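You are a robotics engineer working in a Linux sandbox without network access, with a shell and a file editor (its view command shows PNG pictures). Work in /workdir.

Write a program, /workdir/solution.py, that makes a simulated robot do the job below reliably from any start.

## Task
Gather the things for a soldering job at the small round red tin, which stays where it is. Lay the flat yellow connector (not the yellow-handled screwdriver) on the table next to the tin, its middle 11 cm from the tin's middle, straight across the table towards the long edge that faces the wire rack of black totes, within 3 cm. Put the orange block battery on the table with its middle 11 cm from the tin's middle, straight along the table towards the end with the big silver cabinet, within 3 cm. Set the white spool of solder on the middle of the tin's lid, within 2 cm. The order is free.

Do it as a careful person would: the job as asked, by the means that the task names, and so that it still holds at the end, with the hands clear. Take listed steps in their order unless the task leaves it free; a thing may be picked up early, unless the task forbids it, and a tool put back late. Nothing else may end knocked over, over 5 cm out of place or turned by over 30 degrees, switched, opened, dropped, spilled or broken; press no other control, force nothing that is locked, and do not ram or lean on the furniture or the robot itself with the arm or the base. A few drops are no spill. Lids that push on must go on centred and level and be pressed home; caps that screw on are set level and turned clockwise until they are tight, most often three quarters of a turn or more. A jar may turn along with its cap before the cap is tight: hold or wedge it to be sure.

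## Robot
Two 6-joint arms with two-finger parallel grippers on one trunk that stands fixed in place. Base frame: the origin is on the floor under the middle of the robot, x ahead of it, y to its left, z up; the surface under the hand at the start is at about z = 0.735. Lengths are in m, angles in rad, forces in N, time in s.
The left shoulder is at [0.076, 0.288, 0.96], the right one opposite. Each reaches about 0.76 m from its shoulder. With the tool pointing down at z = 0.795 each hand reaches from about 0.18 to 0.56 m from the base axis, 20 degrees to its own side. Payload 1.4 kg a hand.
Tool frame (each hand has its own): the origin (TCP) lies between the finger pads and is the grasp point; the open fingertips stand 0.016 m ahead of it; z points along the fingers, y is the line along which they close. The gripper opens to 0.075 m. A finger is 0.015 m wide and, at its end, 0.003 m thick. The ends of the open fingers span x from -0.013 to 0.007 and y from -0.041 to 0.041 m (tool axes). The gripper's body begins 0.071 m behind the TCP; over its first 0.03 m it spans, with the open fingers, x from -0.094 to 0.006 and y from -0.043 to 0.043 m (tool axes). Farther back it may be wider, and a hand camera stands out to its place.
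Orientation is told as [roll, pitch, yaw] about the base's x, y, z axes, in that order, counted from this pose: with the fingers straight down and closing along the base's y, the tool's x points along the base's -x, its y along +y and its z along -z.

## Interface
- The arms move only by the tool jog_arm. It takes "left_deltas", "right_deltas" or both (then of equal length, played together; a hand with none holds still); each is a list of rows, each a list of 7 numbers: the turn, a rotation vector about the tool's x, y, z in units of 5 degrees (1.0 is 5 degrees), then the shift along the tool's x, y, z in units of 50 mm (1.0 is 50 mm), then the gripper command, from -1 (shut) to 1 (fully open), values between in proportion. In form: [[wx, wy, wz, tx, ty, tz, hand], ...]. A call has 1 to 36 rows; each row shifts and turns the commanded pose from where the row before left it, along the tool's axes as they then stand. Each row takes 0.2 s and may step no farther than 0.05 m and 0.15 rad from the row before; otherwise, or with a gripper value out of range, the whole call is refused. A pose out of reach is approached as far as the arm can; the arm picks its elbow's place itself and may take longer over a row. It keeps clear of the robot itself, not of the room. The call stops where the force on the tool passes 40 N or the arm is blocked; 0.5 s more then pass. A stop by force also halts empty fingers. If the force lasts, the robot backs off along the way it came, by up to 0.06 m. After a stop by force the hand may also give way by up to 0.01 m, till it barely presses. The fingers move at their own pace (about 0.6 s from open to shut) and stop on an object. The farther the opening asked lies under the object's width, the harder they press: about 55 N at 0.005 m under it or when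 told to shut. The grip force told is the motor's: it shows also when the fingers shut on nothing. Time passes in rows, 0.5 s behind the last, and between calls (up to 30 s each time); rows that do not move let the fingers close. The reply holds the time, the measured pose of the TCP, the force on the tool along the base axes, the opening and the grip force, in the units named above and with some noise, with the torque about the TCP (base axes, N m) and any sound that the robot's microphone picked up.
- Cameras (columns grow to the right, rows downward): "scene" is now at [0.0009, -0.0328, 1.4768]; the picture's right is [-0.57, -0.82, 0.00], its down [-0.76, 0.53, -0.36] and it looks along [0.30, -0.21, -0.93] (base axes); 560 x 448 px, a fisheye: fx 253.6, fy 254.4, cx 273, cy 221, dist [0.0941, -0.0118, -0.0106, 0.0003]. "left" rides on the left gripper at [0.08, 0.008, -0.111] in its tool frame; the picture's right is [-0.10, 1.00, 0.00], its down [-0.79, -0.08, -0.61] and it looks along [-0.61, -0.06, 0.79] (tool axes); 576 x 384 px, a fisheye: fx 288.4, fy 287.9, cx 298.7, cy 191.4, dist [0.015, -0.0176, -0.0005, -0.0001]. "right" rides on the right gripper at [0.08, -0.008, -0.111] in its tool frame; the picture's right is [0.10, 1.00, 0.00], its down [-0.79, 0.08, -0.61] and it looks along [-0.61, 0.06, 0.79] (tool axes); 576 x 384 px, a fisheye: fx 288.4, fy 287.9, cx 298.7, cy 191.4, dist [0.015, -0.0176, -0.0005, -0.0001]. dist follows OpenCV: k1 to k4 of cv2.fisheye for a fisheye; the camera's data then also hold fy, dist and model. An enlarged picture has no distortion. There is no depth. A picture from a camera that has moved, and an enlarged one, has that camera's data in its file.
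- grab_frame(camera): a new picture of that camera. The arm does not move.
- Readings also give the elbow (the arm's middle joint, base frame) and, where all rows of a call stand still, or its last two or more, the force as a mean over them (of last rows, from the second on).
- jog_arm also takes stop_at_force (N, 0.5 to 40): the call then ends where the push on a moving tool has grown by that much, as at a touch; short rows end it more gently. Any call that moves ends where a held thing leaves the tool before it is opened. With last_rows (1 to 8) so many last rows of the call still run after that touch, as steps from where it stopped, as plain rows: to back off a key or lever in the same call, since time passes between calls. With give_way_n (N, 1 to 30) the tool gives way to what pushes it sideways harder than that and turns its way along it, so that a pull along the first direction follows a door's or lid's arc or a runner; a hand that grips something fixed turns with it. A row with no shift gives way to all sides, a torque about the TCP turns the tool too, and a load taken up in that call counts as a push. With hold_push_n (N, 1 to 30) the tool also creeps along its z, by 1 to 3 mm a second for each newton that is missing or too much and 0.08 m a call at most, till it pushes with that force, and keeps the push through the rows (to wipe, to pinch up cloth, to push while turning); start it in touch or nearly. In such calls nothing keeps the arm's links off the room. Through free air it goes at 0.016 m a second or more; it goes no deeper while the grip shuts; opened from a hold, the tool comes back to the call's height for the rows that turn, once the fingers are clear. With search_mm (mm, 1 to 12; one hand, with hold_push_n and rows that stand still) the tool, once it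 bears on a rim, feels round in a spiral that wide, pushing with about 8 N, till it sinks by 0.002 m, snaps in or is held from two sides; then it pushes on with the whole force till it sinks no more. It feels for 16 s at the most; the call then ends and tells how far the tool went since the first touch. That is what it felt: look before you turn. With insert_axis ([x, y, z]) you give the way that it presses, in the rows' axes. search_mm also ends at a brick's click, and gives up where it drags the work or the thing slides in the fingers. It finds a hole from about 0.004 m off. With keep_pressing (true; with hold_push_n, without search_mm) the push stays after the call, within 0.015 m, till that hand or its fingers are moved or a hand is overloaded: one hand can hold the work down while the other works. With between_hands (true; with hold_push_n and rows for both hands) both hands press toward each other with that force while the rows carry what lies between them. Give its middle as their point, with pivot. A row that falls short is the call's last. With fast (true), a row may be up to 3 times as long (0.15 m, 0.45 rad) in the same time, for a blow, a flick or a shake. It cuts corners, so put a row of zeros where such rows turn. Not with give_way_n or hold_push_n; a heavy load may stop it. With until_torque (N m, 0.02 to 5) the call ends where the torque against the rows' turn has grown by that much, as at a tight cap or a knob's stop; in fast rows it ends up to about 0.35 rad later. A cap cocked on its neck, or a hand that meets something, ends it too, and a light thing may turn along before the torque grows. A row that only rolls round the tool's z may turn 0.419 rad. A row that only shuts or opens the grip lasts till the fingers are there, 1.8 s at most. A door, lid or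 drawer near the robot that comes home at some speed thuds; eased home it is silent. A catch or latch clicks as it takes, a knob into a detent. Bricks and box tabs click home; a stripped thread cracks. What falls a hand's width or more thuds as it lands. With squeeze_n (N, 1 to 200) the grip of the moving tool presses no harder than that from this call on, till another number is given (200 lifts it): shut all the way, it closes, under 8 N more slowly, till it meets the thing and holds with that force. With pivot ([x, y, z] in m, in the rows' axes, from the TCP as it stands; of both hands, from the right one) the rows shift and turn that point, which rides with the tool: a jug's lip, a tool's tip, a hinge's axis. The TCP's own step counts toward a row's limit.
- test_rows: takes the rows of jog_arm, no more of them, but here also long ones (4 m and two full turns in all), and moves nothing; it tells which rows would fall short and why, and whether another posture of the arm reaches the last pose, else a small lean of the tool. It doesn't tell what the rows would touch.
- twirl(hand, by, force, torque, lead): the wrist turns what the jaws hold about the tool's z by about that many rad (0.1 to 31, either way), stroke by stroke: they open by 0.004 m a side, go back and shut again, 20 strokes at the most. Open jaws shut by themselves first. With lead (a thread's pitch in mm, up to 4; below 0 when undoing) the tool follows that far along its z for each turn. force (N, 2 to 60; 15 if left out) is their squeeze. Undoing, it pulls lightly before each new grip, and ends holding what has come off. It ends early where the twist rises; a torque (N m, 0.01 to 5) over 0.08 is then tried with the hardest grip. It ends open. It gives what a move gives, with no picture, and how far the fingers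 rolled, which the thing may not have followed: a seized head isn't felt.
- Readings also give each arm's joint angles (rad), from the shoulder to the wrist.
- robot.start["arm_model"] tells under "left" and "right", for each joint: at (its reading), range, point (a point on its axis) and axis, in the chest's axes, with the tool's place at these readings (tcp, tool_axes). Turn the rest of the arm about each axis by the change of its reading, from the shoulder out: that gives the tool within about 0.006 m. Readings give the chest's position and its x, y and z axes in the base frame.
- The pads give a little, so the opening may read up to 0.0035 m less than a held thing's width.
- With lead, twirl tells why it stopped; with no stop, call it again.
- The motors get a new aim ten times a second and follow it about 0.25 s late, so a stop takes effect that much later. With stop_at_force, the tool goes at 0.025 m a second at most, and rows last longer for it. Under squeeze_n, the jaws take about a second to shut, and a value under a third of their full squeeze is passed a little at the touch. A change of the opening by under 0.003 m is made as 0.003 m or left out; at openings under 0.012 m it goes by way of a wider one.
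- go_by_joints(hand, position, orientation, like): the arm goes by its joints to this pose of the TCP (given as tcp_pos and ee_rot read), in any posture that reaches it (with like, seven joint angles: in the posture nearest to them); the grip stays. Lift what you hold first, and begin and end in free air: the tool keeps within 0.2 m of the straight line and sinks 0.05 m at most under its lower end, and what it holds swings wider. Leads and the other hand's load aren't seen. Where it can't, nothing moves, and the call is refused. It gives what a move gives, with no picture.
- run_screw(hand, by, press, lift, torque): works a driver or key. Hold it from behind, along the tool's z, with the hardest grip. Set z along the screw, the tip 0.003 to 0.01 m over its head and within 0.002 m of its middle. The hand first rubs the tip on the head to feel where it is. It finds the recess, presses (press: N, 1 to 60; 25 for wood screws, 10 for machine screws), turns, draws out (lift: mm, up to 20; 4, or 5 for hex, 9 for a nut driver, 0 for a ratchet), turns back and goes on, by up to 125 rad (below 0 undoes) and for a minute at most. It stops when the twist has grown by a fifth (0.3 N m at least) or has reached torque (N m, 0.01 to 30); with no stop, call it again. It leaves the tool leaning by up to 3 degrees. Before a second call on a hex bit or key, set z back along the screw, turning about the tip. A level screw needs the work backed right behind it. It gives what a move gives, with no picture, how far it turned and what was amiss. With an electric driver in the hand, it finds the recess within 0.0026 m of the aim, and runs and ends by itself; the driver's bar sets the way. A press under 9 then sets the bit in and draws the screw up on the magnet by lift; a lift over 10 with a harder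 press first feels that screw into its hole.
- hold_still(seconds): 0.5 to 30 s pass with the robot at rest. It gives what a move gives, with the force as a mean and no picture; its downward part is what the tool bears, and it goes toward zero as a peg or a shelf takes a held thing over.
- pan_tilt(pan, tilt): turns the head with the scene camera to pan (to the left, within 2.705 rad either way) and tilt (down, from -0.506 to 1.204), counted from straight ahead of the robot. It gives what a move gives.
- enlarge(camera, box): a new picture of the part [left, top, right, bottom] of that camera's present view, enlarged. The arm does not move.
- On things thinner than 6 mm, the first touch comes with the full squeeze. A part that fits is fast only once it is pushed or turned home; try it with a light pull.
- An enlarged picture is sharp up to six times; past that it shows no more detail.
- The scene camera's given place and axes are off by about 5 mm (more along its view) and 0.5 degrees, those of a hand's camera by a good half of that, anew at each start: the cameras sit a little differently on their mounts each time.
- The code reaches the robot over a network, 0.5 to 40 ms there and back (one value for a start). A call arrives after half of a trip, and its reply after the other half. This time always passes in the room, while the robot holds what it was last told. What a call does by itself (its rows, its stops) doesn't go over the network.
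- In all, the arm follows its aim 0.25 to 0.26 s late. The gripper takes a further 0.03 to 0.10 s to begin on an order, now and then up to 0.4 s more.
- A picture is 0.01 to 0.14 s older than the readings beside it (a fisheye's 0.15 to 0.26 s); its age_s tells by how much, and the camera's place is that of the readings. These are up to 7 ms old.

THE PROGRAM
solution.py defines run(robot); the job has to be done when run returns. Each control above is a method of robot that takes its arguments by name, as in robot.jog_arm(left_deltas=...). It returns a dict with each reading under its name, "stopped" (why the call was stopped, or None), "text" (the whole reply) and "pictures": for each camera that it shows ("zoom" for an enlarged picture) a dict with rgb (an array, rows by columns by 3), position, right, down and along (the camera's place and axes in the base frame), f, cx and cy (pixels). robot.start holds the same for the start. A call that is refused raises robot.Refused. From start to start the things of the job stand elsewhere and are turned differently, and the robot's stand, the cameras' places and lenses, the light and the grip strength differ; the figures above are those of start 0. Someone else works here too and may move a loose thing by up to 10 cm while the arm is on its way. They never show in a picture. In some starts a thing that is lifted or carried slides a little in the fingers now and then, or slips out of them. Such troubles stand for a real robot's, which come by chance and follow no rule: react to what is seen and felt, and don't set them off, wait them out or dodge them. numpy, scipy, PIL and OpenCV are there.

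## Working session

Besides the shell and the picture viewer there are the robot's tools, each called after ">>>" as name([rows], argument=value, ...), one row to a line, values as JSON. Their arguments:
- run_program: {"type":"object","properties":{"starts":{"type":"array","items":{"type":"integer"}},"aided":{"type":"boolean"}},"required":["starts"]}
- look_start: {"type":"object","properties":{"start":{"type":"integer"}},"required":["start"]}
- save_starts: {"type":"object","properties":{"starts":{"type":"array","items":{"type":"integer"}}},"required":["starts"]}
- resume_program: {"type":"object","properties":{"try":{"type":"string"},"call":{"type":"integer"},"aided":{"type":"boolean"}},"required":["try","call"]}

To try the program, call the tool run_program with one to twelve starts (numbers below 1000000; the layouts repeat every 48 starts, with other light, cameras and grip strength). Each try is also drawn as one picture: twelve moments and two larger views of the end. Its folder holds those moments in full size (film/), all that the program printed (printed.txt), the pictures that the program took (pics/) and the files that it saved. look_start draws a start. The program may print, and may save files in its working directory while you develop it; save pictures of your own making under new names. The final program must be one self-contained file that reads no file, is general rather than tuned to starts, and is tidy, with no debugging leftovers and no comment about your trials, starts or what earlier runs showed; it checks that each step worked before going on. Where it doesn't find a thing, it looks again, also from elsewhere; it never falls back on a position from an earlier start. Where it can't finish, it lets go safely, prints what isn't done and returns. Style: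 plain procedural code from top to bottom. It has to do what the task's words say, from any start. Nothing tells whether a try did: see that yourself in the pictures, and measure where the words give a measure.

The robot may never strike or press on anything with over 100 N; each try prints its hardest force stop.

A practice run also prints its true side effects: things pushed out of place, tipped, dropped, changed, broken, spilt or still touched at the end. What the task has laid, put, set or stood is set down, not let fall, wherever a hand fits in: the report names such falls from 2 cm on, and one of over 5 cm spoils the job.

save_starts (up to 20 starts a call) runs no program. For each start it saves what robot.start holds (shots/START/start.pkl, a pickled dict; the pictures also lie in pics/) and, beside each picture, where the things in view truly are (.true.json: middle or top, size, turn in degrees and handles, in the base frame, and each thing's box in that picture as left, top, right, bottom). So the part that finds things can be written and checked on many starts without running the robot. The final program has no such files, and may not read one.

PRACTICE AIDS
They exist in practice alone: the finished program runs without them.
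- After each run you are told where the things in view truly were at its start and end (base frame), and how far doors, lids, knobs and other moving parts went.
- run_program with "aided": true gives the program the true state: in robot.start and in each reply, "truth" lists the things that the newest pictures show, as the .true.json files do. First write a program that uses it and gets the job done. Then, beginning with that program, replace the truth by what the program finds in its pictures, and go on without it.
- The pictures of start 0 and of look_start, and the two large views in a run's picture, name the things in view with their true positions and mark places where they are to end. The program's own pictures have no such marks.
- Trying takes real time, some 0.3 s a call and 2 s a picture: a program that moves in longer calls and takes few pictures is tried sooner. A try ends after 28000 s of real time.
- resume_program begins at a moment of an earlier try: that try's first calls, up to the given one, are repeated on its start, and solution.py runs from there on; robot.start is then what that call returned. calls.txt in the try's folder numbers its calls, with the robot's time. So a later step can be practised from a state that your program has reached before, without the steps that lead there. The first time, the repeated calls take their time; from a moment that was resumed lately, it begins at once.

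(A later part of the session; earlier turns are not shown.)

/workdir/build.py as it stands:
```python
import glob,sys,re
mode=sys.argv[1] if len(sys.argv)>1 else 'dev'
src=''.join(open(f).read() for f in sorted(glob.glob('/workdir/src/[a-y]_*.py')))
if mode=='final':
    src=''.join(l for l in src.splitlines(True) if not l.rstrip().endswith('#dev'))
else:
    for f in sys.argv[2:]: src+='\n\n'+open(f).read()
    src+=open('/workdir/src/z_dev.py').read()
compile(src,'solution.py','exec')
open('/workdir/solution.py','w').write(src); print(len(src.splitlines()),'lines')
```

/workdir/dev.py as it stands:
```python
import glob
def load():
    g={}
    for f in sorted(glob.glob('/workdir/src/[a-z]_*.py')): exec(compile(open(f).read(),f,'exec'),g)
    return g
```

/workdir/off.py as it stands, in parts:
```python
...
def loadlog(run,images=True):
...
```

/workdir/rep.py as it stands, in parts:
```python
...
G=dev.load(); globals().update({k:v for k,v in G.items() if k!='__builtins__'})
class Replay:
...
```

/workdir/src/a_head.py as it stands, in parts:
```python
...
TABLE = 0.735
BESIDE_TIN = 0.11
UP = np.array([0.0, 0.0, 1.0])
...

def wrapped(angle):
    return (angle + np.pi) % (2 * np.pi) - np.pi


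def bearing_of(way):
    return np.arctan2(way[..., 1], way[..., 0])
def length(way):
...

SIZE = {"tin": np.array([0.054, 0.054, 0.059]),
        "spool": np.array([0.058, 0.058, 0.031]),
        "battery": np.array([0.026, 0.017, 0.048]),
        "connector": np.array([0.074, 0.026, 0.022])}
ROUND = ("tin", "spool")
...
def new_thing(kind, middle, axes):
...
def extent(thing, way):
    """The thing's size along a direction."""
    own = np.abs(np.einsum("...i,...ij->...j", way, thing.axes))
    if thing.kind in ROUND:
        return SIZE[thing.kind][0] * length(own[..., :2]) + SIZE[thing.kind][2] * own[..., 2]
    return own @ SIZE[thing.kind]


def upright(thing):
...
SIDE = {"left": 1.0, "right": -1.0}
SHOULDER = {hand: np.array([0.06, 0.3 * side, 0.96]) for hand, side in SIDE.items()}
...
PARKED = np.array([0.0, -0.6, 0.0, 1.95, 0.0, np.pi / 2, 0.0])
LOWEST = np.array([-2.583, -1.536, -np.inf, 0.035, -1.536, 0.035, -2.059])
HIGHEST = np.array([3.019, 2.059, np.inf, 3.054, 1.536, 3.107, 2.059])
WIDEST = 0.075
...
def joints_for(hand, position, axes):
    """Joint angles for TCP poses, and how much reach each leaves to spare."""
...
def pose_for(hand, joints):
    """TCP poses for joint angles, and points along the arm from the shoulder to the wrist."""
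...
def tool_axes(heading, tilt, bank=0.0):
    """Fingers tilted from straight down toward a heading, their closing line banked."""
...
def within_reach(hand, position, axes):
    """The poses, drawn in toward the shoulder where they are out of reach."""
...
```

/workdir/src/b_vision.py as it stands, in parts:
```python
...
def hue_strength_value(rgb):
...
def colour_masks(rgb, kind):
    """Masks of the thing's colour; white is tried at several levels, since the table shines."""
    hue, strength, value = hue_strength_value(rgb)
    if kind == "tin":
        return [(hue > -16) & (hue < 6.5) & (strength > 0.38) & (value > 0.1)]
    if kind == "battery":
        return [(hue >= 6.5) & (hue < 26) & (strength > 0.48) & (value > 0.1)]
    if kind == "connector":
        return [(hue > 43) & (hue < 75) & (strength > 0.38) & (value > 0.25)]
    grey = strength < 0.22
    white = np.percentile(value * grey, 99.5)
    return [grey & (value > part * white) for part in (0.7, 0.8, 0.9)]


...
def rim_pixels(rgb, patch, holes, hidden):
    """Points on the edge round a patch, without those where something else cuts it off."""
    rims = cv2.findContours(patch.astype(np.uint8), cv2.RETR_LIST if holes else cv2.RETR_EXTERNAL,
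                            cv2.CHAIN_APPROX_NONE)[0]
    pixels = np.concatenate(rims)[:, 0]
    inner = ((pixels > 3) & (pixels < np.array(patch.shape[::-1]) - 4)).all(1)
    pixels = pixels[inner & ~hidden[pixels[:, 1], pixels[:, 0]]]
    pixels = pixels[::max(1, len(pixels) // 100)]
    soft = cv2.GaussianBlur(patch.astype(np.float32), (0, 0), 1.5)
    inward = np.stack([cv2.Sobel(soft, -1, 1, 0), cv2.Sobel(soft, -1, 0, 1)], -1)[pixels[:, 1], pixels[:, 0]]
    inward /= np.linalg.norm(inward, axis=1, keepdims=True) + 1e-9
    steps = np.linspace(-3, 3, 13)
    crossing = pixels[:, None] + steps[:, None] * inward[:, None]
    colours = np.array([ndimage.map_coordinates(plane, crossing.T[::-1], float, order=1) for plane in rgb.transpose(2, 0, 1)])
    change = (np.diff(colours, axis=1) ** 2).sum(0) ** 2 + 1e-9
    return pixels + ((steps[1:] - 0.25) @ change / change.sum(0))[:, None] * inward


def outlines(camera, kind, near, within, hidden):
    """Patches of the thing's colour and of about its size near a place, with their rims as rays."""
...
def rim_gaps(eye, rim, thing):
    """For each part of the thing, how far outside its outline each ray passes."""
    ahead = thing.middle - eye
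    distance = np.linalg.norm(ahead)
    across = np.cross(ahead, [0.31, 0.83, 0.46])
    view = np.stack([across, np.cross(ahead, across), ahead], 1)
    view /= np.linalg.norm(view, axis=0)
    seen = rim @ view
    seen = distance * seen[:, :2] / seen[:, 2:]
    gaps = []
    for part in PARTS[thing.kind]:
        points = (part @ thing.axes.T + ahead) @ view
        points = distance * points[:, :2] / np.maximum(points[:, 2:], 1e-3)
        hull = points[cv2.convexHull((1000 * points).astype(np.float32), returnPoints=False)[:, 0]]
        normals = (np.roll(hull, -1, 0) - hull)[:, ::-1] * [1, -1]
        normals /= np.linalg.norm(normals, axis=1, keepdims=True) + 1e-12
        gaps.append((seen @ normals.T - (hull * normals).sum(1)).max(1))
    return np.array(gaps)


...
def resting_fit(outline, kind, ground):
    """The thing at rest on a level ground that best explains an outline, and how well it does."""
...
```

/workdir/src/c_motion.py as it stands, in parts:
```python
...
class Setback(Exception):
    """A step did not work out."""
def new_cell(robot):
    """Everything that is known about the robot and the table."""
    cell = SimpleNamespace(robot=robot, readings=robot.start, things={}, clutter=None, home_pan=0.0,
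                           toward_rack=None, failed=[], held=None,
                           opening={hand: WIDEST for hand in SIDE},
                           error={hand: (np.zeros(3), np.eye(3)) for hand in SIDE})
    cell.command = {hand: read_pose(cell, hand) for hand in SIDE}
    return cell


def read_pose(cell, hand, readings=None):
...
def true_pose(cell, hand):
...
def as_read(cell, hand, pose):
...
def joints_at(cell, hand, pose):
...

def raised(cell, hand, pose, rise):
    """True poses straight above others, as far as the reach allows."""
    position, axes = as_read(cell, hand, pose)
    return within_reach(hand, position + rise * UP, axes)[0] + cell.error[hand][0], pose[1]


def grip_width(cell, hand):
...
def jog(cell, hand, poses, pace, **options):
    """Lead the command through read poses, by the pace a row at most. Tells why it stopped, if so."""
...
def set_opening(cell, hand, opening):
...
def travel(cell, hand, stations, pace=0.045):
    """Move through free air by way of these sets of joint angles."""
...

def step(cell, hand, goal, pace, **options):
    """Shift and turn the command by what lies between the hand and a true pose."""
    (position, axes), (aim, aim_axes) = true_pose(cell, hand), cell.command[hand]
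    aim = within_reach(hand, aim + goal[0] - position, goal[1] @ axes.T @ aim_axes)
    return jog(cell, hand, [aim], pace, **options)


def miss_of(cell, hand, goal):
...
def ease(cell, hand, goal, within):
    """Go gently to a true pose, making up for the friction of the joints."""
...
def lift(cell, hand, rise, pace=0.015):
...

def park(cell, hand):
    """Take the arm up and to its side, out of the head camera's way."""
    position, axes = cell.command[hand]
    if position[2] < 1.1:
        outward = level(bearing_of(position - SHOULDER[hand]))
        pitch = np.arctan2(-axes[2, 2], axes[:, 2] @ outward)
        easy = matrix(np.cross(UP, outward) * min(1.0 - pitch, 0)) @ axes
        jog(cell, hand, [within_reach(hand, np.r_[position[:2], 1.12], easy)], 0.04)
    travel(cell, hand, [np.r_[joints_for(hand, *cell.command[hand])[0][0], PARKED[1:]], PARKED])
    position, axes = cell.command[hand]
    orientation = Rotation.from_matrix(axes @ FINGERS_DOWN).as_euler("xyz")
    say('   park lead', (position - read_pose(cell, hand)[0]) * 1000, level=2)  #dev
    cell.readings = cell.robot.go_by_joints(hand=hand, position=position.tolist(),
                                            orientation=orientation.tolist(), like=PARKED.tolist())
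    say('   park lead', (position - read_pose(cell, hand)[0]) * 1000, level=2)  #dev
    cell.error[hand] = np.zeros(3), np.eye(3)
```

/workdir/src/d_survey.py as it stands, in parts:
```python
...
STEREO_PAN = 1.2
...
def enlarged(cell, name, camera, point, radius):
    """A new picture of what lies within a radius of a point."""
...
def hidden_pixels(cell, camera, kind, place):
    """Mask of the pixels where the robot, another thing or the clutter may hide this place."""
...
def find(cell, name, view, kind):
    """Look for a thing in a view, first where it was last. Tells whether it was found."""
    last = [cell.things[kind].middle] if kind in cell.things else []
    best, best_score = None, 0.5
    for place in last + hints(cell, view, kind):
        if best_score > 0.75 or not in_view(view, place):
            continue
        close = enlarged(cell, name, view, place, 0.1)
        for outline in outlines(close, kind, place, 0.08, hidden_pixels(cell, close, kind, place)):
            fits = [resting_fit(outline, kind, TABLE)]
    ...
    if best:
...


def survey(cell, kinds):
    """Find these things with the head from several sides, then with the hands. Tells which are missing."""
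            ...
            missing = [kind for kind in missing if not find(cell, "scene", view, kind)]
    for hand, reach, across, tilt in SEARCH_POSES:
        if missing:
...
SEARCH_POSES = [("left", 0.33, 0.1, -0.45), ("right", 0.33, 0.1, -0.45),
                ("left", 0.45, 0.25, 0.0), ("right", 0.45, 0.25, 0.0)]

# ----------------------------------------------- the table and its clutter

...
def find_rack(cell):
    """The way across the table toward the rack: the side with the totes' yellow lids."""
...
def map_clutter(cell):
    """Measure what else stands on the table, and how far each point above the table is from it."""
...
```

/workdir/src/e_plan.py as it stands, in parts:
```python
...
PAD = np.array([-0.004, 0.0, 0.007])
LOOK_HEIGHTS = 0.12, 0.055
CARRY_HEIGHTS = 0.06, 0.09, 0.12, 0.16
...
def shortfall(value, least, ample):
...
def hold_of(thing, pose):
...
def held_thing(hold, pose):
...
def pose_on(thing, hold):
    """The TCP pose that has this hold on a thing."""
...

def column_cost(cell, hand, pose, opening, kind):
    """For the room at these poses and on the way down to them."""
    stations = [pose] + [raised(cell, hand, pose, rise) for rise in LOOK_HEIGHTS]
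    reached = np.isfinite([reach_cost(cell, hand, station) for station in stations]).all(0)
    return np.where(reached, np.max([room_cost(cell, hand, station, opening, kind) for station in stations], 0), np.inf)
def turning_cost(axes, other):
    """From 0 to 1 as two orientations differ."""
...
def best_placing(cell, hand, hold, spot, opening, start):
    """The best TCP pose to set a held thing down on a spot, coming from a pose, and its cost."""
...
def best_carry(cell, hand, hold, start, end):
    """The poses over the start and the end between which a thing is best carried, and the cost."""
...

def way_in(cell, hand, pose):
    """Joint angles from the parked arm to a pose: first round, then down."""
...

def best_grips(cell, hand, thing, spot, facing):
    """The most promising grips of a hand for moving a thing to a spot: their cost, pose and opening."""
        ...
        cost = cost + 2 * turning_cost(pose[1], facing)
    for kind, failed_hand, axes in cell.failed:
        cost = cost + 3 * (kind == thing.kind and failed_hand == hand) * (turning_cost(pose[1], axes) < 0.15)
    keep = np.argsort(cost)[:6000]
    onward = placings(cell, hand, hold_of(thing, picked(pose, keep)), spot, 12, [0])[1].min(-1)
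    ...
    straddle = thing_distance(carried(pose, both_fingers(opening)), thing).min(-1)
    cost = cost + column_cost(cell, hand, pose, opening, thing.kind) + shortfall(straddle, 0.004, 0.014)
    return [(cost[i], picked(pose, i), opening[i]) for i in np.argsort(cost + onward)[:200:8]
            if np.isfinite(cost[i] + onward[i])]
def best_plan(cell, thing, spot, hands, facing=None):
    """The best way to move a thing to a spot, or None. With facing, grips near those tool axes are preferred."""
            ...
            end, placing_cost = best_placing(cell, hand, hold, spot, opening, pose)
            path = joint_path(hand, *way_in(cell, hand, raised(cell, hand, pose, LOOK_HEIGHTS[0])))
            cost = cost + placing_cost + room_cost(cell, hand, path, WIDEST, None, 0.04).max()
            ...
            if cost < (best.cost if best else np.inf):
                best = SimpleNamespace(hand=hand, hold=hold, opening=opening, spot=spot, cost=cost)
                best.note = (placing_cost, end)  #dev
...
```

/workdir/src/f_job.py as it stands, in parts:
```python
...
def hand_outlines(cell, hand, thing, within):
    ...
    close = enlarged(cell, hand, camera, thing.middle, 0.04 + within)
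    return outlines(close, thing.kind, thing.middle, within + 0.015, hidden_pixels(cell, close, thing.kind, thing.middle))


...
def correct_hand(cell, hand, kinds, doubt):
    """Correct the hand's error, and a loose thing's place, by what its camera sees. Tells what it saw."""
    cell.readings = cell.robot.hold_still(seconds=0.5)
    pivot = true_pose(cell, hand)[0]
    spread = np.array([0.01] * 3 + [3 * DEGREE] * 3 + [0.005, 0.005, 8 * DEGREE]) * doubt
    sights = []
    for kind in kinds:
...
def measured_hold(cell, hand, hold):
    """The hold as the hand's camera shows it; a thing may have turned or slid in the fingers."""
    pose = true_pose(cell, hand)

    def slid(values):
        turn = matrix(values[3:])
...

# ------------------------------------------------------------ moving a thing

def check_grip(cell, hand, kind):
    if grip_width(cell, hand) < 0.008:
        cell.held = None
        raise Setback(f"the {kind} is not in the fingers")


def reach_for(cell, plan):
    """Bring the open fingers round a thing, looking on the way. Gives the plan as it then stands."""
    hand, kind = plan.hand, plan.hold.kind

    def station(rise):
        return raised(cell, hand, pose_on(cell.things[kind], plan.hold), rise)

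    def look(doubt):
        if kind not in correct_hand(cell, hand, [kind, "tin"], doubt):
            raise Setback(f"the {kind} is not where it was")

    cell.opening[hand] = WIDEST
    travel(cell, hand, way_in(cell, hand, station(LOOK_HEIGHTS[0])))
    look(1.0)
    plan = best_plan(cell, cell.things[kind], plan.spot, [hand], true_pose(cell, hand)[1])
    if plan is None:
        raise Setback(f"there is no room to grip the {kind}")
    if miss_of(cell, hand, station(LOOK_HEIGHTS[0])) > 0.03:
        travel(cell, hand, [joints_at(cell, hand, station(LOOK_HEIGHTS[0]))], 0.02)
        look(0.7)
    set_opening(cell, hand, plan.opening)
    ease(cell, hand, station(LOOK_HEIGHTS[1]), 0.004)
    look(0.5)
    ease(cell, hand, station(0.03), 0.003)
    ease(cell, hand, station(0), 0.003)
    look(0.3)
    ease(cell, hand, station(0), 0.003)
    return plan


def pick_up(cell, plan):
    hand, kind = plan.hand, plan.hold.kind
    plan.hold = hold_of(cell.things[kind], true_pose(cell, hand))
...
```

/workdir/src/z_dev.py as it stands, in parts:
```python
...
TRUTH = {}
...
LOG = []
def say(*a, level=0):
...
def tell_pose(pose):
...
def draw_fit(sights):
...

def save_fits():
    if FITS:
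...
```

View /workdir/runs/010_start30/fits.jpg

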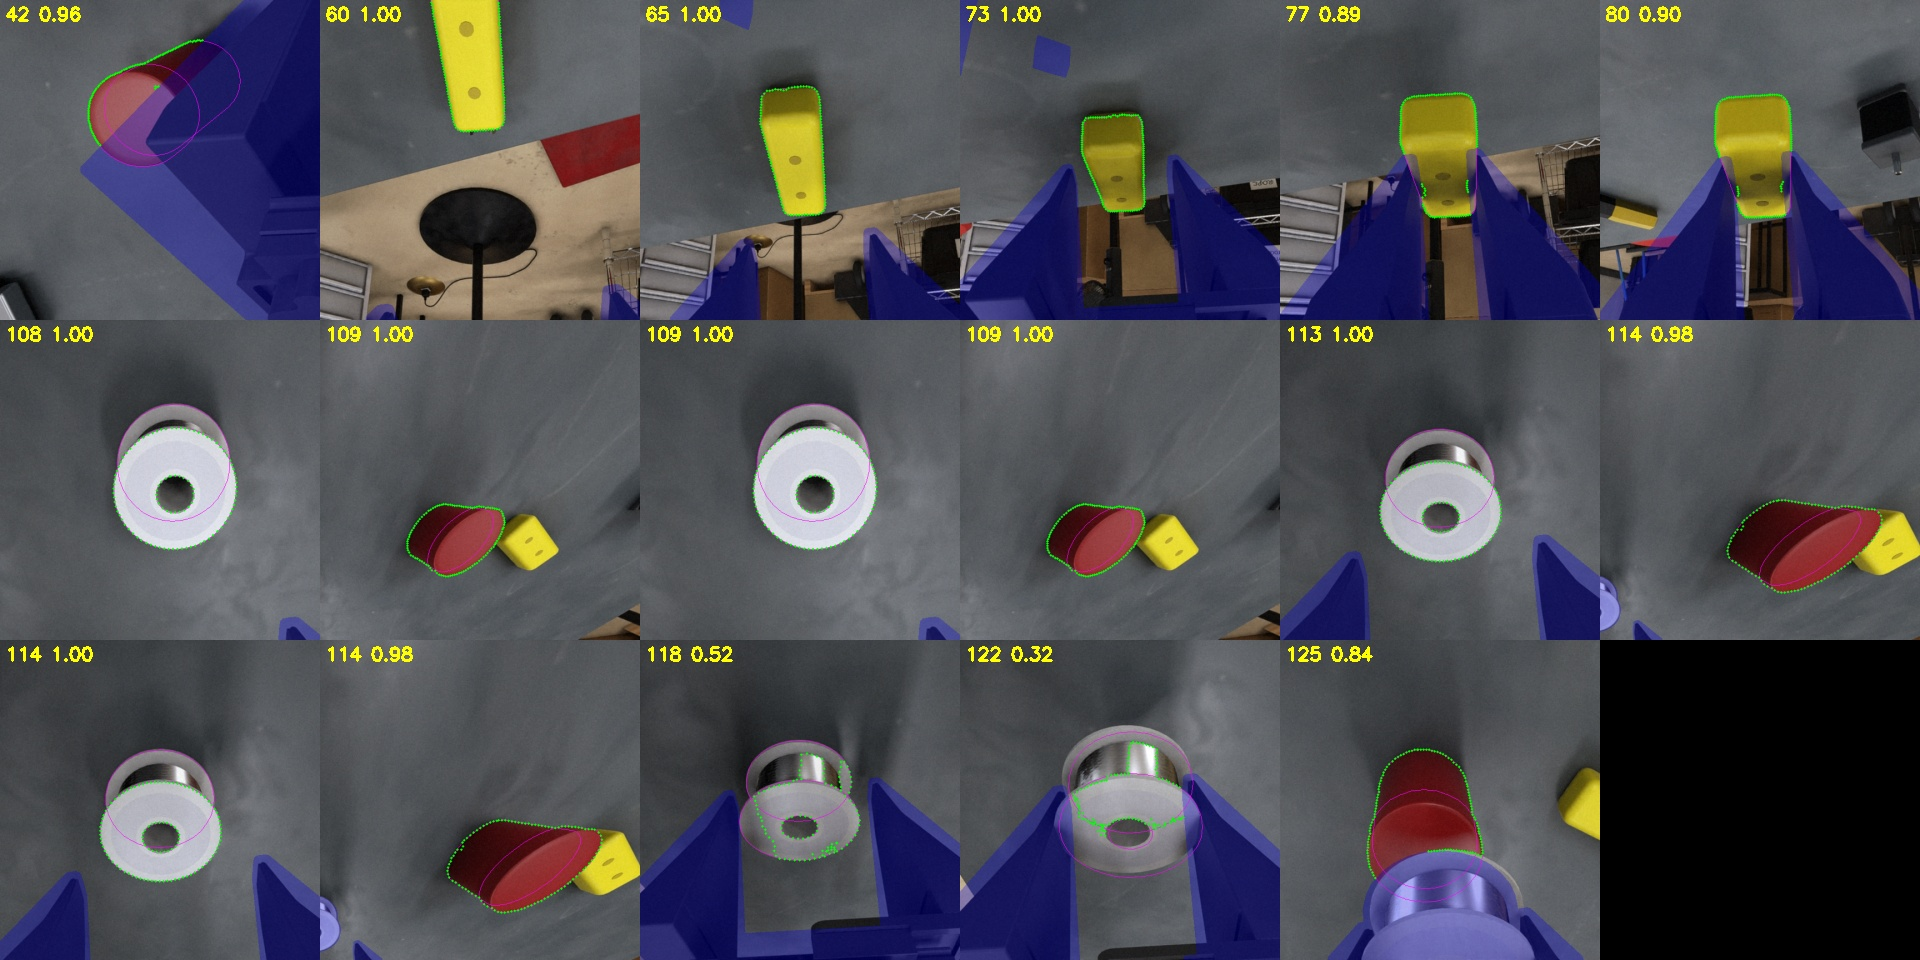

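```bash
cd /workdir && df -h . | tail -1 && cat > t8.py <<'E'
from rep import *
S=[('runs/010_start30',40),('runs/010_start30',117),('runs/010_start30',121),('runs/010_start14',112),('runs/010_start14',107),('runs/010_start30',169-22)]
L5=loadlog('runs/010_start5')
print([(i,k.get('camera')) for i,(n,k,r) in enumerate(L5) if n=='enlarge' and i>120])
ims=[]
for run,i in S:
    L=loadlog(run); 
    while L[i][0]!='enlarge': i+=1
    ims.append(L[i][2]['pictures']['zoom']['rgb']); print(run,i,L[i][1],ims[-1].shape,L[i][2]['pictures']['zoom']['f'])
for i,(n,k,r) in enumerate(L5):
    if n=='enlarge' and 132<i<146: ims.append(r['pictures']['zoom']['rgb'])
import pickle; pickle.dump(ims,open('pics/spools.pkl','wb'))
o=np.zeros((800,2000,3),np.uint8)
for k,im in enumerate(ims[:10]): o[k//5*400:k//5*400+400,k%5*400:k%5*400+400]=cv2.resize(im,(400,400),interpolation=cv2.INTER_AREA)
cv2.imwrite('pics/spools.jpg',o[...,::-1])
E
python t8.py
```

```text
/dev/vda        252G  1.8G   80G   3% /
[(121, 'scene'), (122, 'scene'), (123, 'scene'), (126, 'left'), (127, 'left'), (131, 'left'), (132, 'left'), (137, 'left'), (138, 'left'), (144, 'left'), (147, 'left'), (148, 'left'), (166, 'scene'), (167, 'scene'), (168, 'scene'), (169, 'scene'), (170, 'scene'), (171, 'scene'), (172, 'scene'), (175, 'scene'), (176, 'scene'), (177, 'scene'), (178, 'scene'), (181, 'scene'), (182, 'scene'), (183, 'scene'), (184, 'scene')]
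runs/010_start30 40 {'camera': 'left', 'box': [232, 95, 382, 246]} (576, 576, 3) 1037.8
runs/010_start30 117 {'camera': 'left', 'box': [161, 37, 436, 313]} (576, 576, 3) 498.6
runs/010_start30 121 {'camera': 'left', 'box': [178, 56, 415, 292]} (576, 576, 3) 609.7
runs/010_start14 112 {'camera': 'right', 'box': [161, 37, 433, 310]} (576, 576, 3) 505.3
runs/010_start14 107 {'camera': 'right', 'box': [192, 10, 401, 219]} (576, 576, 3) 652.3
runs/010_start30 147 {'camera': 'scene', 'box': [305, 145, 397, 237]} (560, 560, 3) 1382.8
```

View /workdir/pics/spools.jpg

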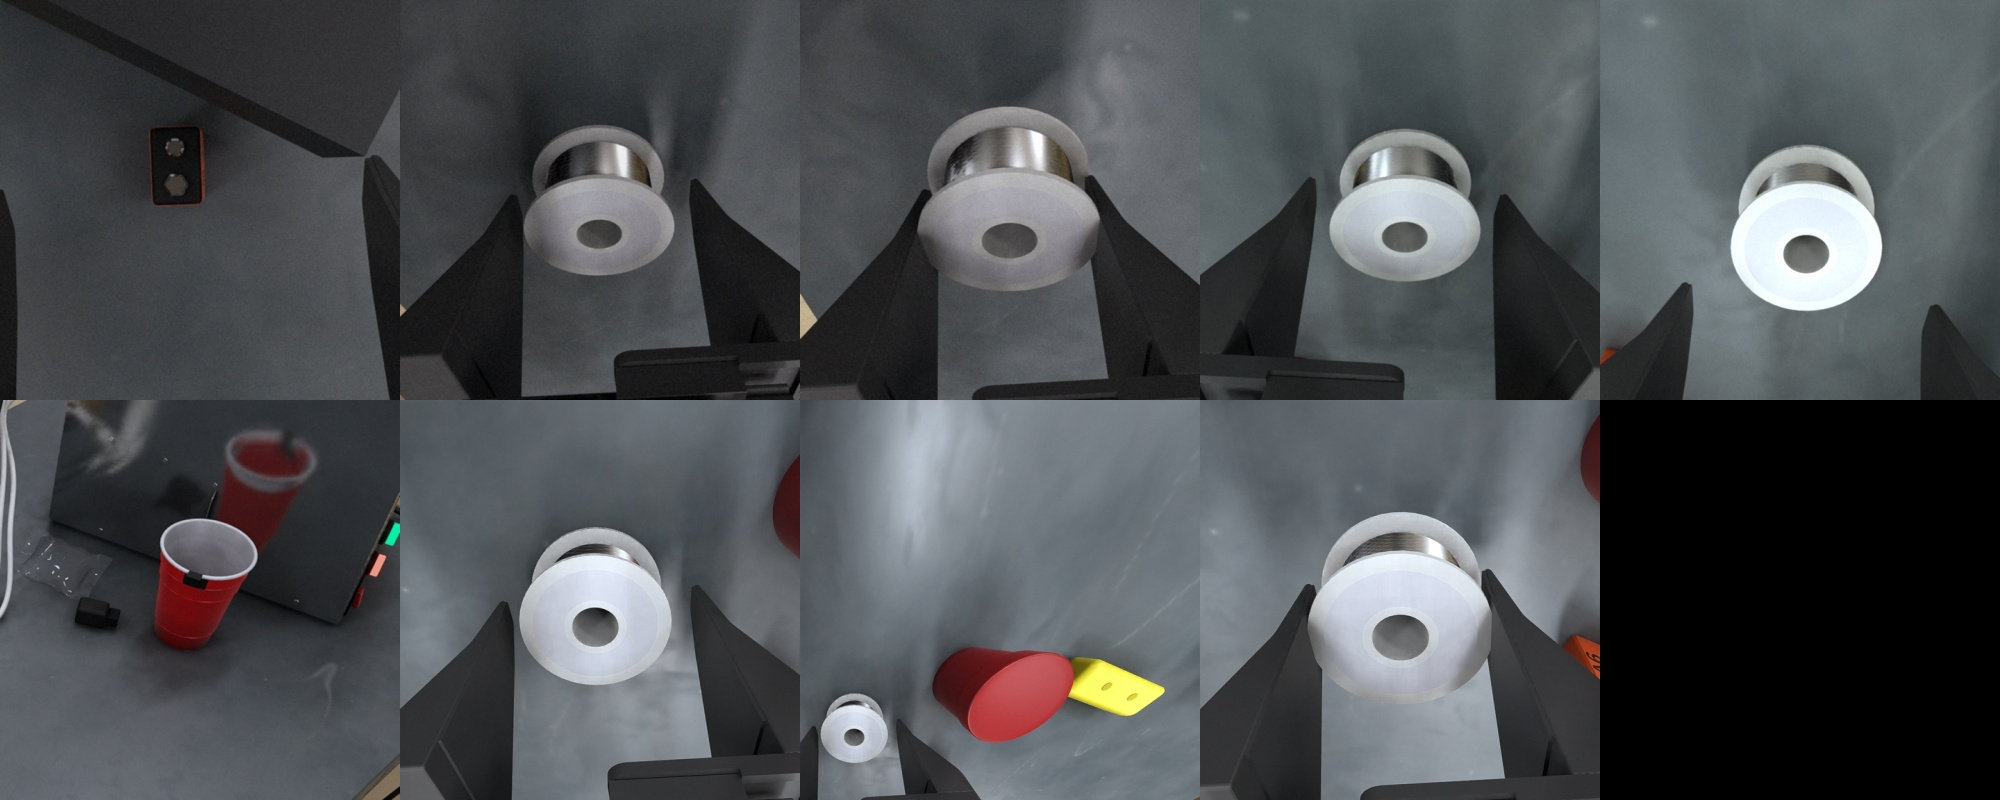

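```bash
cd /workdir && cat > t9.py <<'E'
import dev; G=dev.load(); globals().update({k:v for k,v in G.items() if k!='__builtins__'})
for hand in ['left']:
  for p,t in [((0.33,0.1,1.0),-0.45),((0.33,0.1,0.98),-0.3),((0.30,0.1,0.98),-0.3),((0.45,0.25,1.0),0.0),((0.45,0.25,0.98),0.1),((0.28,0.3,0.98),-0.3),((0.28,0.5,0.98),-0.3),((0.3,0.05,0.96),-0.4),((0.45,0.5,0.98),0.2)]:
    p=np.array(p); pose=p,tool_axes(bearing_of(p-SHOULDER[hand]),t)
    j,s=joints_for(hand,*pose); print(p*1000,t,np.round(j*100),round(s*1000),np.round(np.minimum(j-LOWEST,HIGHEST-j).min(),2))
print(pose_for('left',PARKED)[0]*1000)
E
python t9.py; cat tab.py | head -30
```

```text
[ 330.  100. 1000.] -0.45 [ 64. 109.   0.  24. 226. 157.  -0.] -1 -0.72
[330. 100. 980.] -0.3 [ 64.  75.   0.  88. 181. 157.   0.] 26 -0.27
[300. 100. 980.] -0.3 [ 69.  62.   0. 110. 172. 157.  -0.] 47 -0.18
[ 450.  250. 1000.] 0.0 [ 13.  75.   0.  70. 169. 157.   0.] 14 -0.15
[450. 250. 980.] 0.1 [ 13.  58.   0. 106. 140. 157.  -0.] 43 0.14
[280. 300. 980.] -0.3 [ -0.  24.   0. 166. 155. 157.  -0.] 124 -0.01
[280. 500. 980.] -0.3 [-74.  55.   0. 121. 168. 157.  -0.] 60 -0.14
[300.  50. 960.] -0.4 [ 81.  94.   0.  68. 192. 157.  -0.] 12 -0.39
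[450. 500. 980.] 0.2 [-47.  69.   0.  87. 138. 157.  -0.] 25 0.16
[ 400.9  300.  1299.8]
import json,pickle,glob,numpy as np
STARTS=[s for s in range(48) if s!=45]
def truth(s):
    T={}
    for c in ['scene','left','right']:
        for t in json.load(open(f'/workdir/shots/{s}/pics/000_{c}.true.json'))['things']:
            T.setdefault(t['name'],t)
    return T
def start(s): return pickle.load(open(f'/workdir/shots/{s}/start.pkl','rb'))
def mont(ims,n):
    h=max(i.shape[0] for i in ims);w=max(i.shape[1] for i in ims)
    o=np.zeros((h*((len(ims)+n-1)//n),w*n,3),np.uint8)
    for k,i in enumerate(ims): o[k//n*h:k//n*h+i.shape[0],k%n*w:k%n*w+i.shape[1]]=i
    return o
```

```bash
cd /workdir && python - <<'E'
import re
def sub(f,a,b,n=1):
    s=open(f).read(); assert s.count(a)>=1,(f,a); open(f,'w').write(s.replace(a,b) if n==0 else s.replace(a,b,n))
sub('src/a_head.py','''def wrapped(angle):
    return (angle + np.pi) % (2 * np.pi) - np.pi


''','')
sub('src/b_vision.py','''    """For each part of the thing, how far outside its outline each ray passes."""''','''    """For each outline that the thing shows, how far outside of it each ray passes."""''')
sub('src/b_vision.py','''    return np.array(gaps)
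''','''    if thing.kind in ROUND:
        joint, facing = np.minimum(*gaps[:2]), gaps[int(ahead @ thing.axes[:, 2] > 0)]
        gaps = [joint] if thing.kind == "tin" else [joint, facing, gaps[2]]
    return np.array(gaps)
''')
sub('src/b_vision.py','''    return pixels + ((steps[1:] - 0.25) @ change / change.sum(0))[:, None] * inward
''','''    pixels = pixels + ((steps[1:] - 0.25) @ change / change.sum(0))[:, None] * inward
    contrast = length((colours[:, -1] - colours[:, 0]).T)
    return pixels[contrast > 8]
''')
sub('src/b_vision.py','''without those where something else cuts it off."""''','''without those where a shadow or something else cuts it off."""''')
sub('src/b_vision.py','for part in (0.7, 0.8, 0.9)]','for part in (0.42, 0.5, 0.6, 0.7, 0.8, 0.9)]')
sub('src/c_motion.py','''def raised(cell, hand, pose, rise):
    """True poses straight above others, as far as the reach allows."""
    position, axes = as_read(cell, hand, pose)
    return within_reach(hand, position + rise * UP, axes)[0] + cell.error[hand][0], pose[1]
''','''def raised(cell, hand, pose, rise, back=0.0):
    """True poses above others, or drawn back along the fingers, as far as the reach allows."""
    position, axes = as_read(cell, hand, pose)
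    return within_reach(hand, position + rise * UP - back * pose[1][..., 2], axes)[0] + cell.error[hand][0], pose[1]
''')
sub('src/c_motion.py','''def park(cell, hand):''','''def sink(cell, hand, depth):
    """Go down in short steps till the hand stops following. Tells whether it did within this depth.

    The joints are soft, so a touch shows far sooner in the hand's place than in the force.
    """
    heights = []
    for _ in range(int(depth / 0.003)):
        position, axes = cell.command[hand]
        if jog(cell, hand, [within_reach(hand, position - 0.003 * UP, axes)], 0.004, stop_at_force=18):
            return True
        heights.append(read_pose(cell, hand)[0][2])
        position, axes = cell.command[hand]
        say('   down', true_pose(cell, hand)[0] * 1000, 'lead', (position - read_pose(cell, hand)[0]) * 1000, cell.readings[hand + "_force"], level=2)  #dev
        if len(heights) > 2 and heights[-3] - heights[-1] < 0.002 and heights[-1] - position[2] > 0.01:
            jog(cell, hand, [(np.r_[position[:2], heights[-1] - 0.003], axes)], 0.004)
            return True
    return False


def park(cell, hand):''')
sub('src/e_plan.py','LOOK_HEIGHTS = 0.12, 0.055','FAR_LOOK, NEAR_LOOK = 0.13, 0.06')
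sub('src/e_plan.py','''def column_cost(cell, hand, pose, opening, kind):
    """For the room at these poses and on the way down to them."""
    stations = [pose] + [raised(cell, hand, pose, rise) for rise in LOOK_HEIGHTS]
''','''def column_cost(cell, hand, pose, opening, kind, backs=()):
    """For the room at these poses, above them, and drawn back from them by these distances."""
    stations = [raised(cell, hand, pose, rise) for rise in (0, 0.055, 0.11)]
    stations += [raised(cell, hand, pose, 0, back) for back in backs]
''')
sub('src/e_plan.py','''    cost = cost + column_cost(cell, hand, pose, opening, thing.kind) + shortfall(straddle, 0.004, 0.014)
''','''    cost = cost + column_cost(cell, hand, pose, opening, thing.kind, [0.03, NEAR_LOOK, FAR_LOOK])
    cost = cost + shortfall(straddle, 0.004, 0.014)
''')
sub('src/e_plan.py','raised(cell, hand, pose, LOOK_HEIGHTS[0])','raised(cell, hand, pose, 0, FAR_LOOK)')
s=open('src/d_survey.py').read()
i=s.index('    for hand, reach, across, tilt in SEARCH_POSES'); j=s.index('# ----------------------------------------------- the table and its')
s=s[:i]+'''    for hand, turn in product(SIDE, (-1.2, 1.2)):
        if missing:
            position = read_pose(cell, hand, cell.robot.start)[0]
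            pose = within_reach(hand, position, tool_axes(bearing_of(position - SHOULDER[hand]) + turn, 0.0))
            travel(cell, hand, way_in(cell, hand, pose))
            view = cell.robot.grab_frame(camera=hand)["pictures"][hand]
            missing = [kind for kind in missing if not find(cell, hand, view, kind)]
            park(cell, hand)
    for kind in missing:
        cell.things.pop(kind, None)
    return missing


'''+s[j:]
open('src/d_survey.py','w').write(s)
s=open('src/e_plan.py').read()
i=s.index('def way_in'); j=s.index('def best_grips'); w=s[i:j]
open('src/e_plan.py','w').write(s[:i]+s[j:])
sub('src/c_motion.py','def step(cell',w+'def step(cell')

s=open('src/f_job.py').read()
i=s.index('# ------------------------------------------------------------ moving a thing')
s=s[:i]+'''# ------------------------------------------------------------ moving a thing

def holding(cell, hand):
    return cell.opening[hand] == 0 and grip_width(cell, hand) > 0.008


def check_grip(cell, hand, kind):
    if not holding(cell, hand):
        raise Setback(f"the {kind} is not in the fingers")


def reach_for(cell, plan):
    """Bring the open fingers round a thing, looking on the way. The plan is renewed at the first look."""
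    hand, kind = plan.hand, plan.hold.kind

    def station(rise, back):
        return raised(cell, hand, pose_on(cell.things[kind], plan.hold), rise, back)

    def look(doubt):
        if kind not in correct_hand(cell, hand, [kind, "tin"], doubt):
            raise Setback(f"the {kind} is not where it was")

    travel(cell, hand, way_in(cell, hand, station(0, FAR_LOOK)))
    look(1.0)
    renewed = best_plan(cell, cell.things[kind], plan.spot, [hand], true_pose(cell, hand)[1])
    if renewed is None:
        raise Setback(f"there is no room to grip the {kind}")
    plan.hold, plan.opening = renewed.hold, renewed.opening
    if miss_of(cell, hand, station(0, FAR_LOOK)) > 0.03:
        travel(cell, hand, [joints_at(cell, hand, station(0, FAR_LOOK))], 0.02)
        look(0.7)
    set_opening(cell, hand, plan.opening)
    ease(cell, hand, station(0, NEAR_LOOK), 0.004)
    look(0.5)
    ease(cell, hand, station(0.02, 0.015), 0.003)
    ease(cell, hand, station(0, 0), 0.003)
    correct_hand(cell, hand, [kind], 0.3)
    ease(cell, hand, station(0, 0), 0.003)


def pick_up(cell, plan):
    hand, kind = plan.hand, plan.hold.kind
    plan.origin = true_pose(cell, hand)
    plan.hold = hold_of(cell.things[kind], plan.origin)
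    set_opening(cell, hand, 0)
    say('  grip', grip_width(cell, hand), cell.readings[hand + '_grasp_force'], level=1)  #dev
    check_grip(cell, hand, kind)
    lift(cell, hand, 0.04)
    check_grip(cell, hand, kind)


def carry(cell, hand, hold, end):
    """Carry the held thing till it is over its place at this TCP pose."""
    over, cost = best_carry(cell, hand, hold, true_pose(cell, hand), end)
    if not np.isfinite(cost):
        raise Setback(f"there is no way to carry the {hold.kind}")
    travel(cell, hand, [joints_at(cell, hand, pose) for pose in over], 0.02)
    check_grip(cell, hand, hold.kind)


def deliver(cell, plan):
    """Carry the held thing to its spot and lower it till it rests there."""
    hand, kind = plan.hand, plan.hold.kind

    def placing():
        plan.hold = measured_hold(cell, hand, plan.hold)
        end, cost = best_placing(cell, hand, plan.hold, plan.spot, plan.opening, true_pose(cell, hand))
        say('  placing', round(cost, 2), tell_pose(end), level=1)  #dev
        if not np.isfinite(cost):
            raise Setback(f"there is no room to set the {kind} down")
        return end

    end = placing()
    carry(cell, hand, plan.hold, end)
    cell.things[kind] = held_thing(plan.hold, true_pose(cell, hand))
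    correct_hand(cell, hand, ["tin"], 0.7)
    end = placing()
    ease(cell, hand, raised(cell, hand, end, 0.04), 0.005)
    ease(cell, hand, raised(cell, hand, end, 0.018), 0.003)
    touched = sink(cell, hand, 0.06)
    check_grip(cell, hand, kind)
    say('  touch', (true_pose(cell, hand)[0] - end[0]) * 1000, level=1)  #dev
    if not touched:
        raise Setback(f"the {kind} found nothing to rest on")


def put_back(cell, plan):
    """Lower the held thing where it came from or, if the way there is blocked, where it is."""
    try:
        carry(cell, plan.hand, plan.hold, plan.origin)
        ease(cell, plan.hand, raised(cell, plan.hand, plan.origin, 0.03), 0.005)
    except Setback as setback:
        print(f"On the way back: {setback}.")
    if holding(cell, plan.hand):
        sink(cell, plan.hand, 0.25)


def withdraw(cell, plan):
    """Let go, and take the hand up and away."""
    hand = plan.hand
    if holding(cell, hand):
        cell.things[plan.hold.kind] = held_thing(plan.hold, true_pose(cell, hand))
        set_opening(cell, hand, plan.opening)
    lift(cell, hand, 0.08)
    cell.opening[hand] = WIDEST
    park(cell, hand)


def move_thing(cell, plan):
    """Try to move a thing as planned. Either way, the hand ends empty and parked."""
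    try:
        reach_for(cell, plan)
        pick_up(cell, plan)
        deliver(cell, plan)
    except Setback as setback:
        print(f"Setback: {setback}.")
        say('SETBACK', setback)  #dev
        cell.failed.append(SimpleNamespace(hand=plan.hand, hold=plan.hold))
        if holding(cell, plan.hand):
            put_back(cell, plan)
    withdraw(cell, plan)


# ------------------------------------------------------------------- the job

TOLERANCE = {"connector": 0.03, "battery": 0.03, "spool": 0.02}
MARGIN = 0.008
MOST_MOVES = 14


def spot_for(cell, kind):
    """The point that a thing is to rest on. Seen from the table, the cabinet is to the right of the rack."""
    under_tin = np.r_[cell.things["tin"].middle[:2], TABLE]
    return under_tin + {"connector": BESIDE_TIN * cell.toward_rack,
                        "battery": BESIDE_TIN * np.cross(cell.toward_rack, UP),
                        "spool": SIZE["tin"][2] * UP}[kind]


def in_place(cell, kind, margin):
    if kind not in cell.things or "tin" not in cell.things:
        return False
    thing = cell.things[kind]
    foot = thing.middle - extent(thing, UP) / 2 * UP
    say('  off', kind, (foot - spot_for(cell, kind)) * 1000, level=1)  #dev
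    return length(foot - spot_for(cell, kind)) < TOLERANCE[kind] - margin


def next_plan(cell, kinds):
    """The easiest move, the spool rather last. If no thing can go straight to its spot, one goes part of the way."""
    for part in 1.0, 0.5, 0.3, 0.7:
        plans = []
        for kind in kinds:
            thing, spot = cell.things[kind], spot_for(cell, kind)
            if part < 1:
                spot = np.r_[(thing.middle + part * (spot - thing.middle))[:2], TABLE]
            plan = best_plan(cell, thing, spot, SIDE)
            if plan and plan.cost < 3:
                return plan
            plans += [plan] if plan else []
        if plans:
            return min(plans, key=lambda plan: plan.cost + 4 * (plan.hold.kind == "spool"))
    return None


def get_bearings(cell):
    """Clear the head's view, and find the tin and which way the table lies."""
    for hand in SIDE:
        park(cell, hand)
    if survey(cell, ["tin"]):
        raise Setback("the tin was not found")
    ahead = bearing_of(cell.things["tin"].middle)
    cell.home_pan = ahead - np.copysign(STEREO_PAN / 2, ahead)
    cell.toward_rack = find_rack(cell)


def gather(cell):
    """Look, and move one thing, till the look shows all of them well within their tolerance."""
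    for moves in range(MOST_MOVES + 1):
        if "tin" in survey(cell, SIZE):
            raise Setback("the tin was not found")
        kinds = [kind for kind in TOLERANCE if kind in cell.things and not in_place(cell, kind, MARGIN)]
        if not kinds or moves == MOST_MOVES:
            return
        map_clutter(cell)
        plan = next_plan(cell, kinds)
        if plan is None:
            raise Setback(f"there is no safe way to move the {' or the '.join(kinds)}")
        move_thing(cell, plan)


def run(robot):
    cell = new_cell(robot)
    try:
        get_bearings(cell)
        gather(cell)
    except (Setback, robot.Refused) as setback:
        print(f"Stopped: {setback}.")
        say('STOPPED', setback)  #dev
    undone = [kind for kind in TOLERANCE if cell.toward_rack is None or not in_place(cell, kind, 0)]
    print(f"Not done: {', '.join(undone)}." if undone else "The connector, the battery and the spool are in place.")
'''
s=s.replace('''    pose = true_pose(cell, hand)

    def slid''','''    cell.readings = cell.robot.hold_still(seconds=0.5)
    pose = true_pose(cell, hand)

    def slid''')
s=s.replace('''    return outlines(close, thing.kind, thing.middle, within + 0.015, hidden_pixels(cell, close, thing.kind, thing.middle))
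''','''    hidden = hidden_pixels(cell, close, thing.kind, thing.middle)
    keep_sight(close, thing, hidden, within, true_pose(cell, hand))  #dev
    return outlines(close, thing.kind, thing.middle, within + 0.015, hidden)
''')
open('src/f_job.py','w').write(s)
sub('src/e_plan.py','''    for kind, failed_hand, axes in cell.failed:
        cost = cost + 3 * (kind == thing.kind and failed_hand == hand) * (turning_cost(pose[1], axes) < 0.15)
''','''    for failed in cell.failed:
        if failed.hand == hand and failed.hold.kind == thing.kind:
            cost = cost + 0.7 * (turning_cost(pose[1], failed.axes) < 0.15)
''')
sub('src/f_job.py','''        cell.failed.append(SimpleNamespace(hand=plan.hand, hold=plan.hold))
''','''        cell.failed.append(plan)
''')
sub('src/e_plan.py','best = SimpleNamespace(hand=hand, hold=hold, opening=opening, spot=spot, cost=cost)','best = SimpleNamespace(hand=hand, grip=pose, hold=hold, opening=opening, spot=spot, cost=cost)')
sub('src/e_plan.py','failed.axes','failed.grip[1]')
sub('src/f_job.py','plan.origin','plan.grip',0)
sub('src/c_motion.py',' held=None,','')
sub('src/z_dev.py','''def save_fits():''','''SIGHTS = []


def keep_sight(camera, thing, hidden, within, pose):
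    c = {k: v for k, v in camera.items() if k != 'rgb'}
    SIGHTS.append((len(LOG), c, cv2.imencode('.png', camera['rgb'])[1], vars(thing).copy(), np.packbits(hidden), within, pose, dict(TRUTH)))


def save_fits():
    pickle.dump(SIGHTS, open('sights.pkl', 'wb'))''')
E
python build.py dev; cat > t10.py <<'E'
from rep import *
# tin under the spool in the head view
for run,i0 in [('runs/010_start5',165),('runs/010_start30',143)]:
    rb=Replay(run,i0); cell=new_cell(rb); cell.readings=rb.L[i0-1][2]['state']; cell.command={h:read_pose(cell,h) for h in SIDE}
    print([n for n,k,r in rb.L[i0-2:i0+8]])
    T=G['TRUTH']
    while rb.L[rb.i][0]!='grab_frame': rb.i+=1
    view=rb.grab_frame(camera='scene')['pictures']['scene']
    for k,nm in G['NAME'].items():
        cell.things[k]=new_thing(k,T[nm]['centre'],np.eye(3)) if nm in T else None
    cell.things['tin'].middle[2]=.7645
    print({k:v.middle*1000 for k,v in cell.things.items()})
    close=enlarged(cell,'scene',view,cell.things['tin'].middle,.1)
    hid=hidden_pixels(cell,close,'tin',cell.things['tin'].middle)
    for ol in outlines(close,'tin',cell.things['tin'].middle,.08,hid):
        sc,th=resting_fit(ol,'tin',TABLE); print(sc,th and th.middle*1000,len(ol.rim))
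        G['LOG'].append(0); th and draw_fit([(ol,th)])
os.chdir('pics'); save_fits()
E
python t10.py
```

```text
1517 lines
['go_by_joints', 'pan_tilt', 'grab_frame', 'enlarge', 'enlarge', 'enlarge', 'enlarge', 'enlarge', 'enlarge', 'enlarge']
{'tin': array([361. , 219. , 764.5]), 'spool': array([350., 215., 810.]), 'battery': array([442., 155., 759.]), 'connector': array([439., 304., 746.])}
['go_by_joints', 'pan_tilt', 'grab_frame', 'enlarge', 'enlarge', 'enlarge', 'enlarge', 'enlarge', 'enlarge', 'enlarge']
{'tin': array([361. , 290. , 764.5]), 'spool': array([363., 290., 810.]), 'battery': array([185., 393., 759.]), 'connector': array([449., 367., 746.])}
1.0 [364.2 294.  764.5] 141
```

View /workdir/pics/fits.jpg

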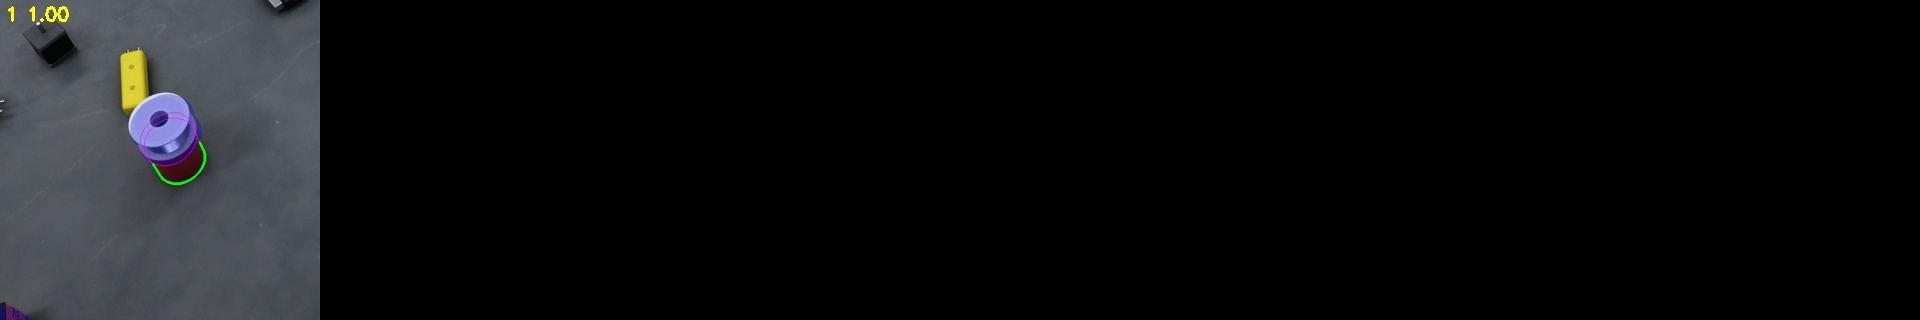

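```bash
cd /workdir && cat >> t10.py <<'E'
os.chdir('..')
L=loadlog('runs/010_start5'); im=L[166][2]['pictures']['zoom']['rgb']
h,s,v=hue_strength_value(im); m=colour_masks(im,'tin')[0]
print(m.sum(), L[166][2]['pictures']['zoom']['f'])
reg=(s>.25)&(np.abs(h)<30); reg[:200]=0; reg[400:]=0; reg[:,:200]=0; reg[:,400:]=0
print([np.percentile(x[reg]*k,[5,25,50,75,95]) for x,k in ((h,1),(s,100),(v,100))])
o=im.copy(); o[m]=(0,255,0)
cv2.imwrite('pics/a.jpg',np.hstack([im,o])[...,::-1])
E
python t10.py | tail -2
```

```text
1688 1310.1
[array([-6.9, -3.5, -2.7, -2.1, -1.3]), array([33.2, 60.9, 68.6, 70.8, 72.9]), array([23.6, 28.7, 31.3, 34.1, 40.1])]
```

View /workdir/pics/a.jpg

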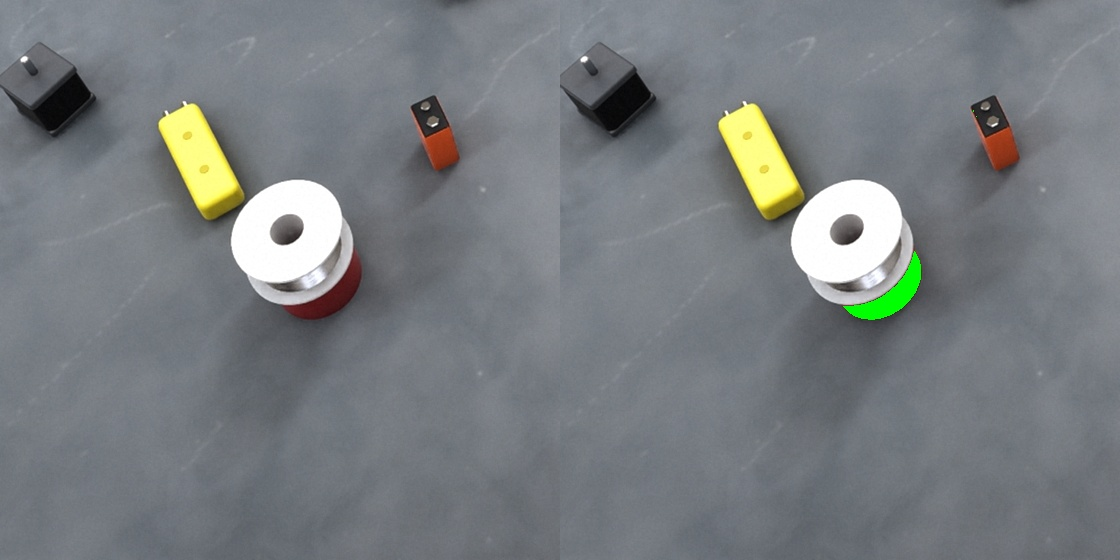

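```bash
cd /workdir && cat > ed.py <<'E'
def sub(f,a,b,n=1):
    f='/workdir/src/'+f
    s=open(f).read(); assert s.count(a)>=1,(f,a); open(f,'w').write(s.replace(a,b) if n==0 else s.replace(a,b,n))
def between(f,a,b,new):
    f='/workdir/src/'+f
    s=open(f).read(); i=s.index(a); j=s.index(b,i) if b else len(s); open(f,'w').write(s[:i]+new+s[j:])
E
python - <<'E'
from ed import *
sub('d_survey.py','''    last = [cell.things[kind].middle] if''','''    if kind == "tin" and "spool" in cell.things and cell.things["spool"].middle[2] > TABLE + SIZE["tin"][2]:
        return True  # The spool rests on it and hides it.
    last = [cell.things[kind].middle] if''')
sub('a_head.py','''SIZE = {"tin": np.array([0.054, 0.054, 0.059]),
        "spool": np.array([0.058, 0.058, 0.031]),
''','''SIZE = {"spool": np.array([0.058, 0.058, 0.031]),
        "tin": np.array([0.054, 0.054, 0.059]),
''')
E
python build.py dev; grep -n "colour_masks" src/*.py
```

```text
1519 lines
src/b_vision.py:98:def colour_masks(rgb, kind):
src/b_vision.py:148:    for mask in colour_masks(camera["rgb"], kind):
src/d_survey.py:71:    mask = colour_masks(top["rgb"] * free[..., None], kind)[-1]
```

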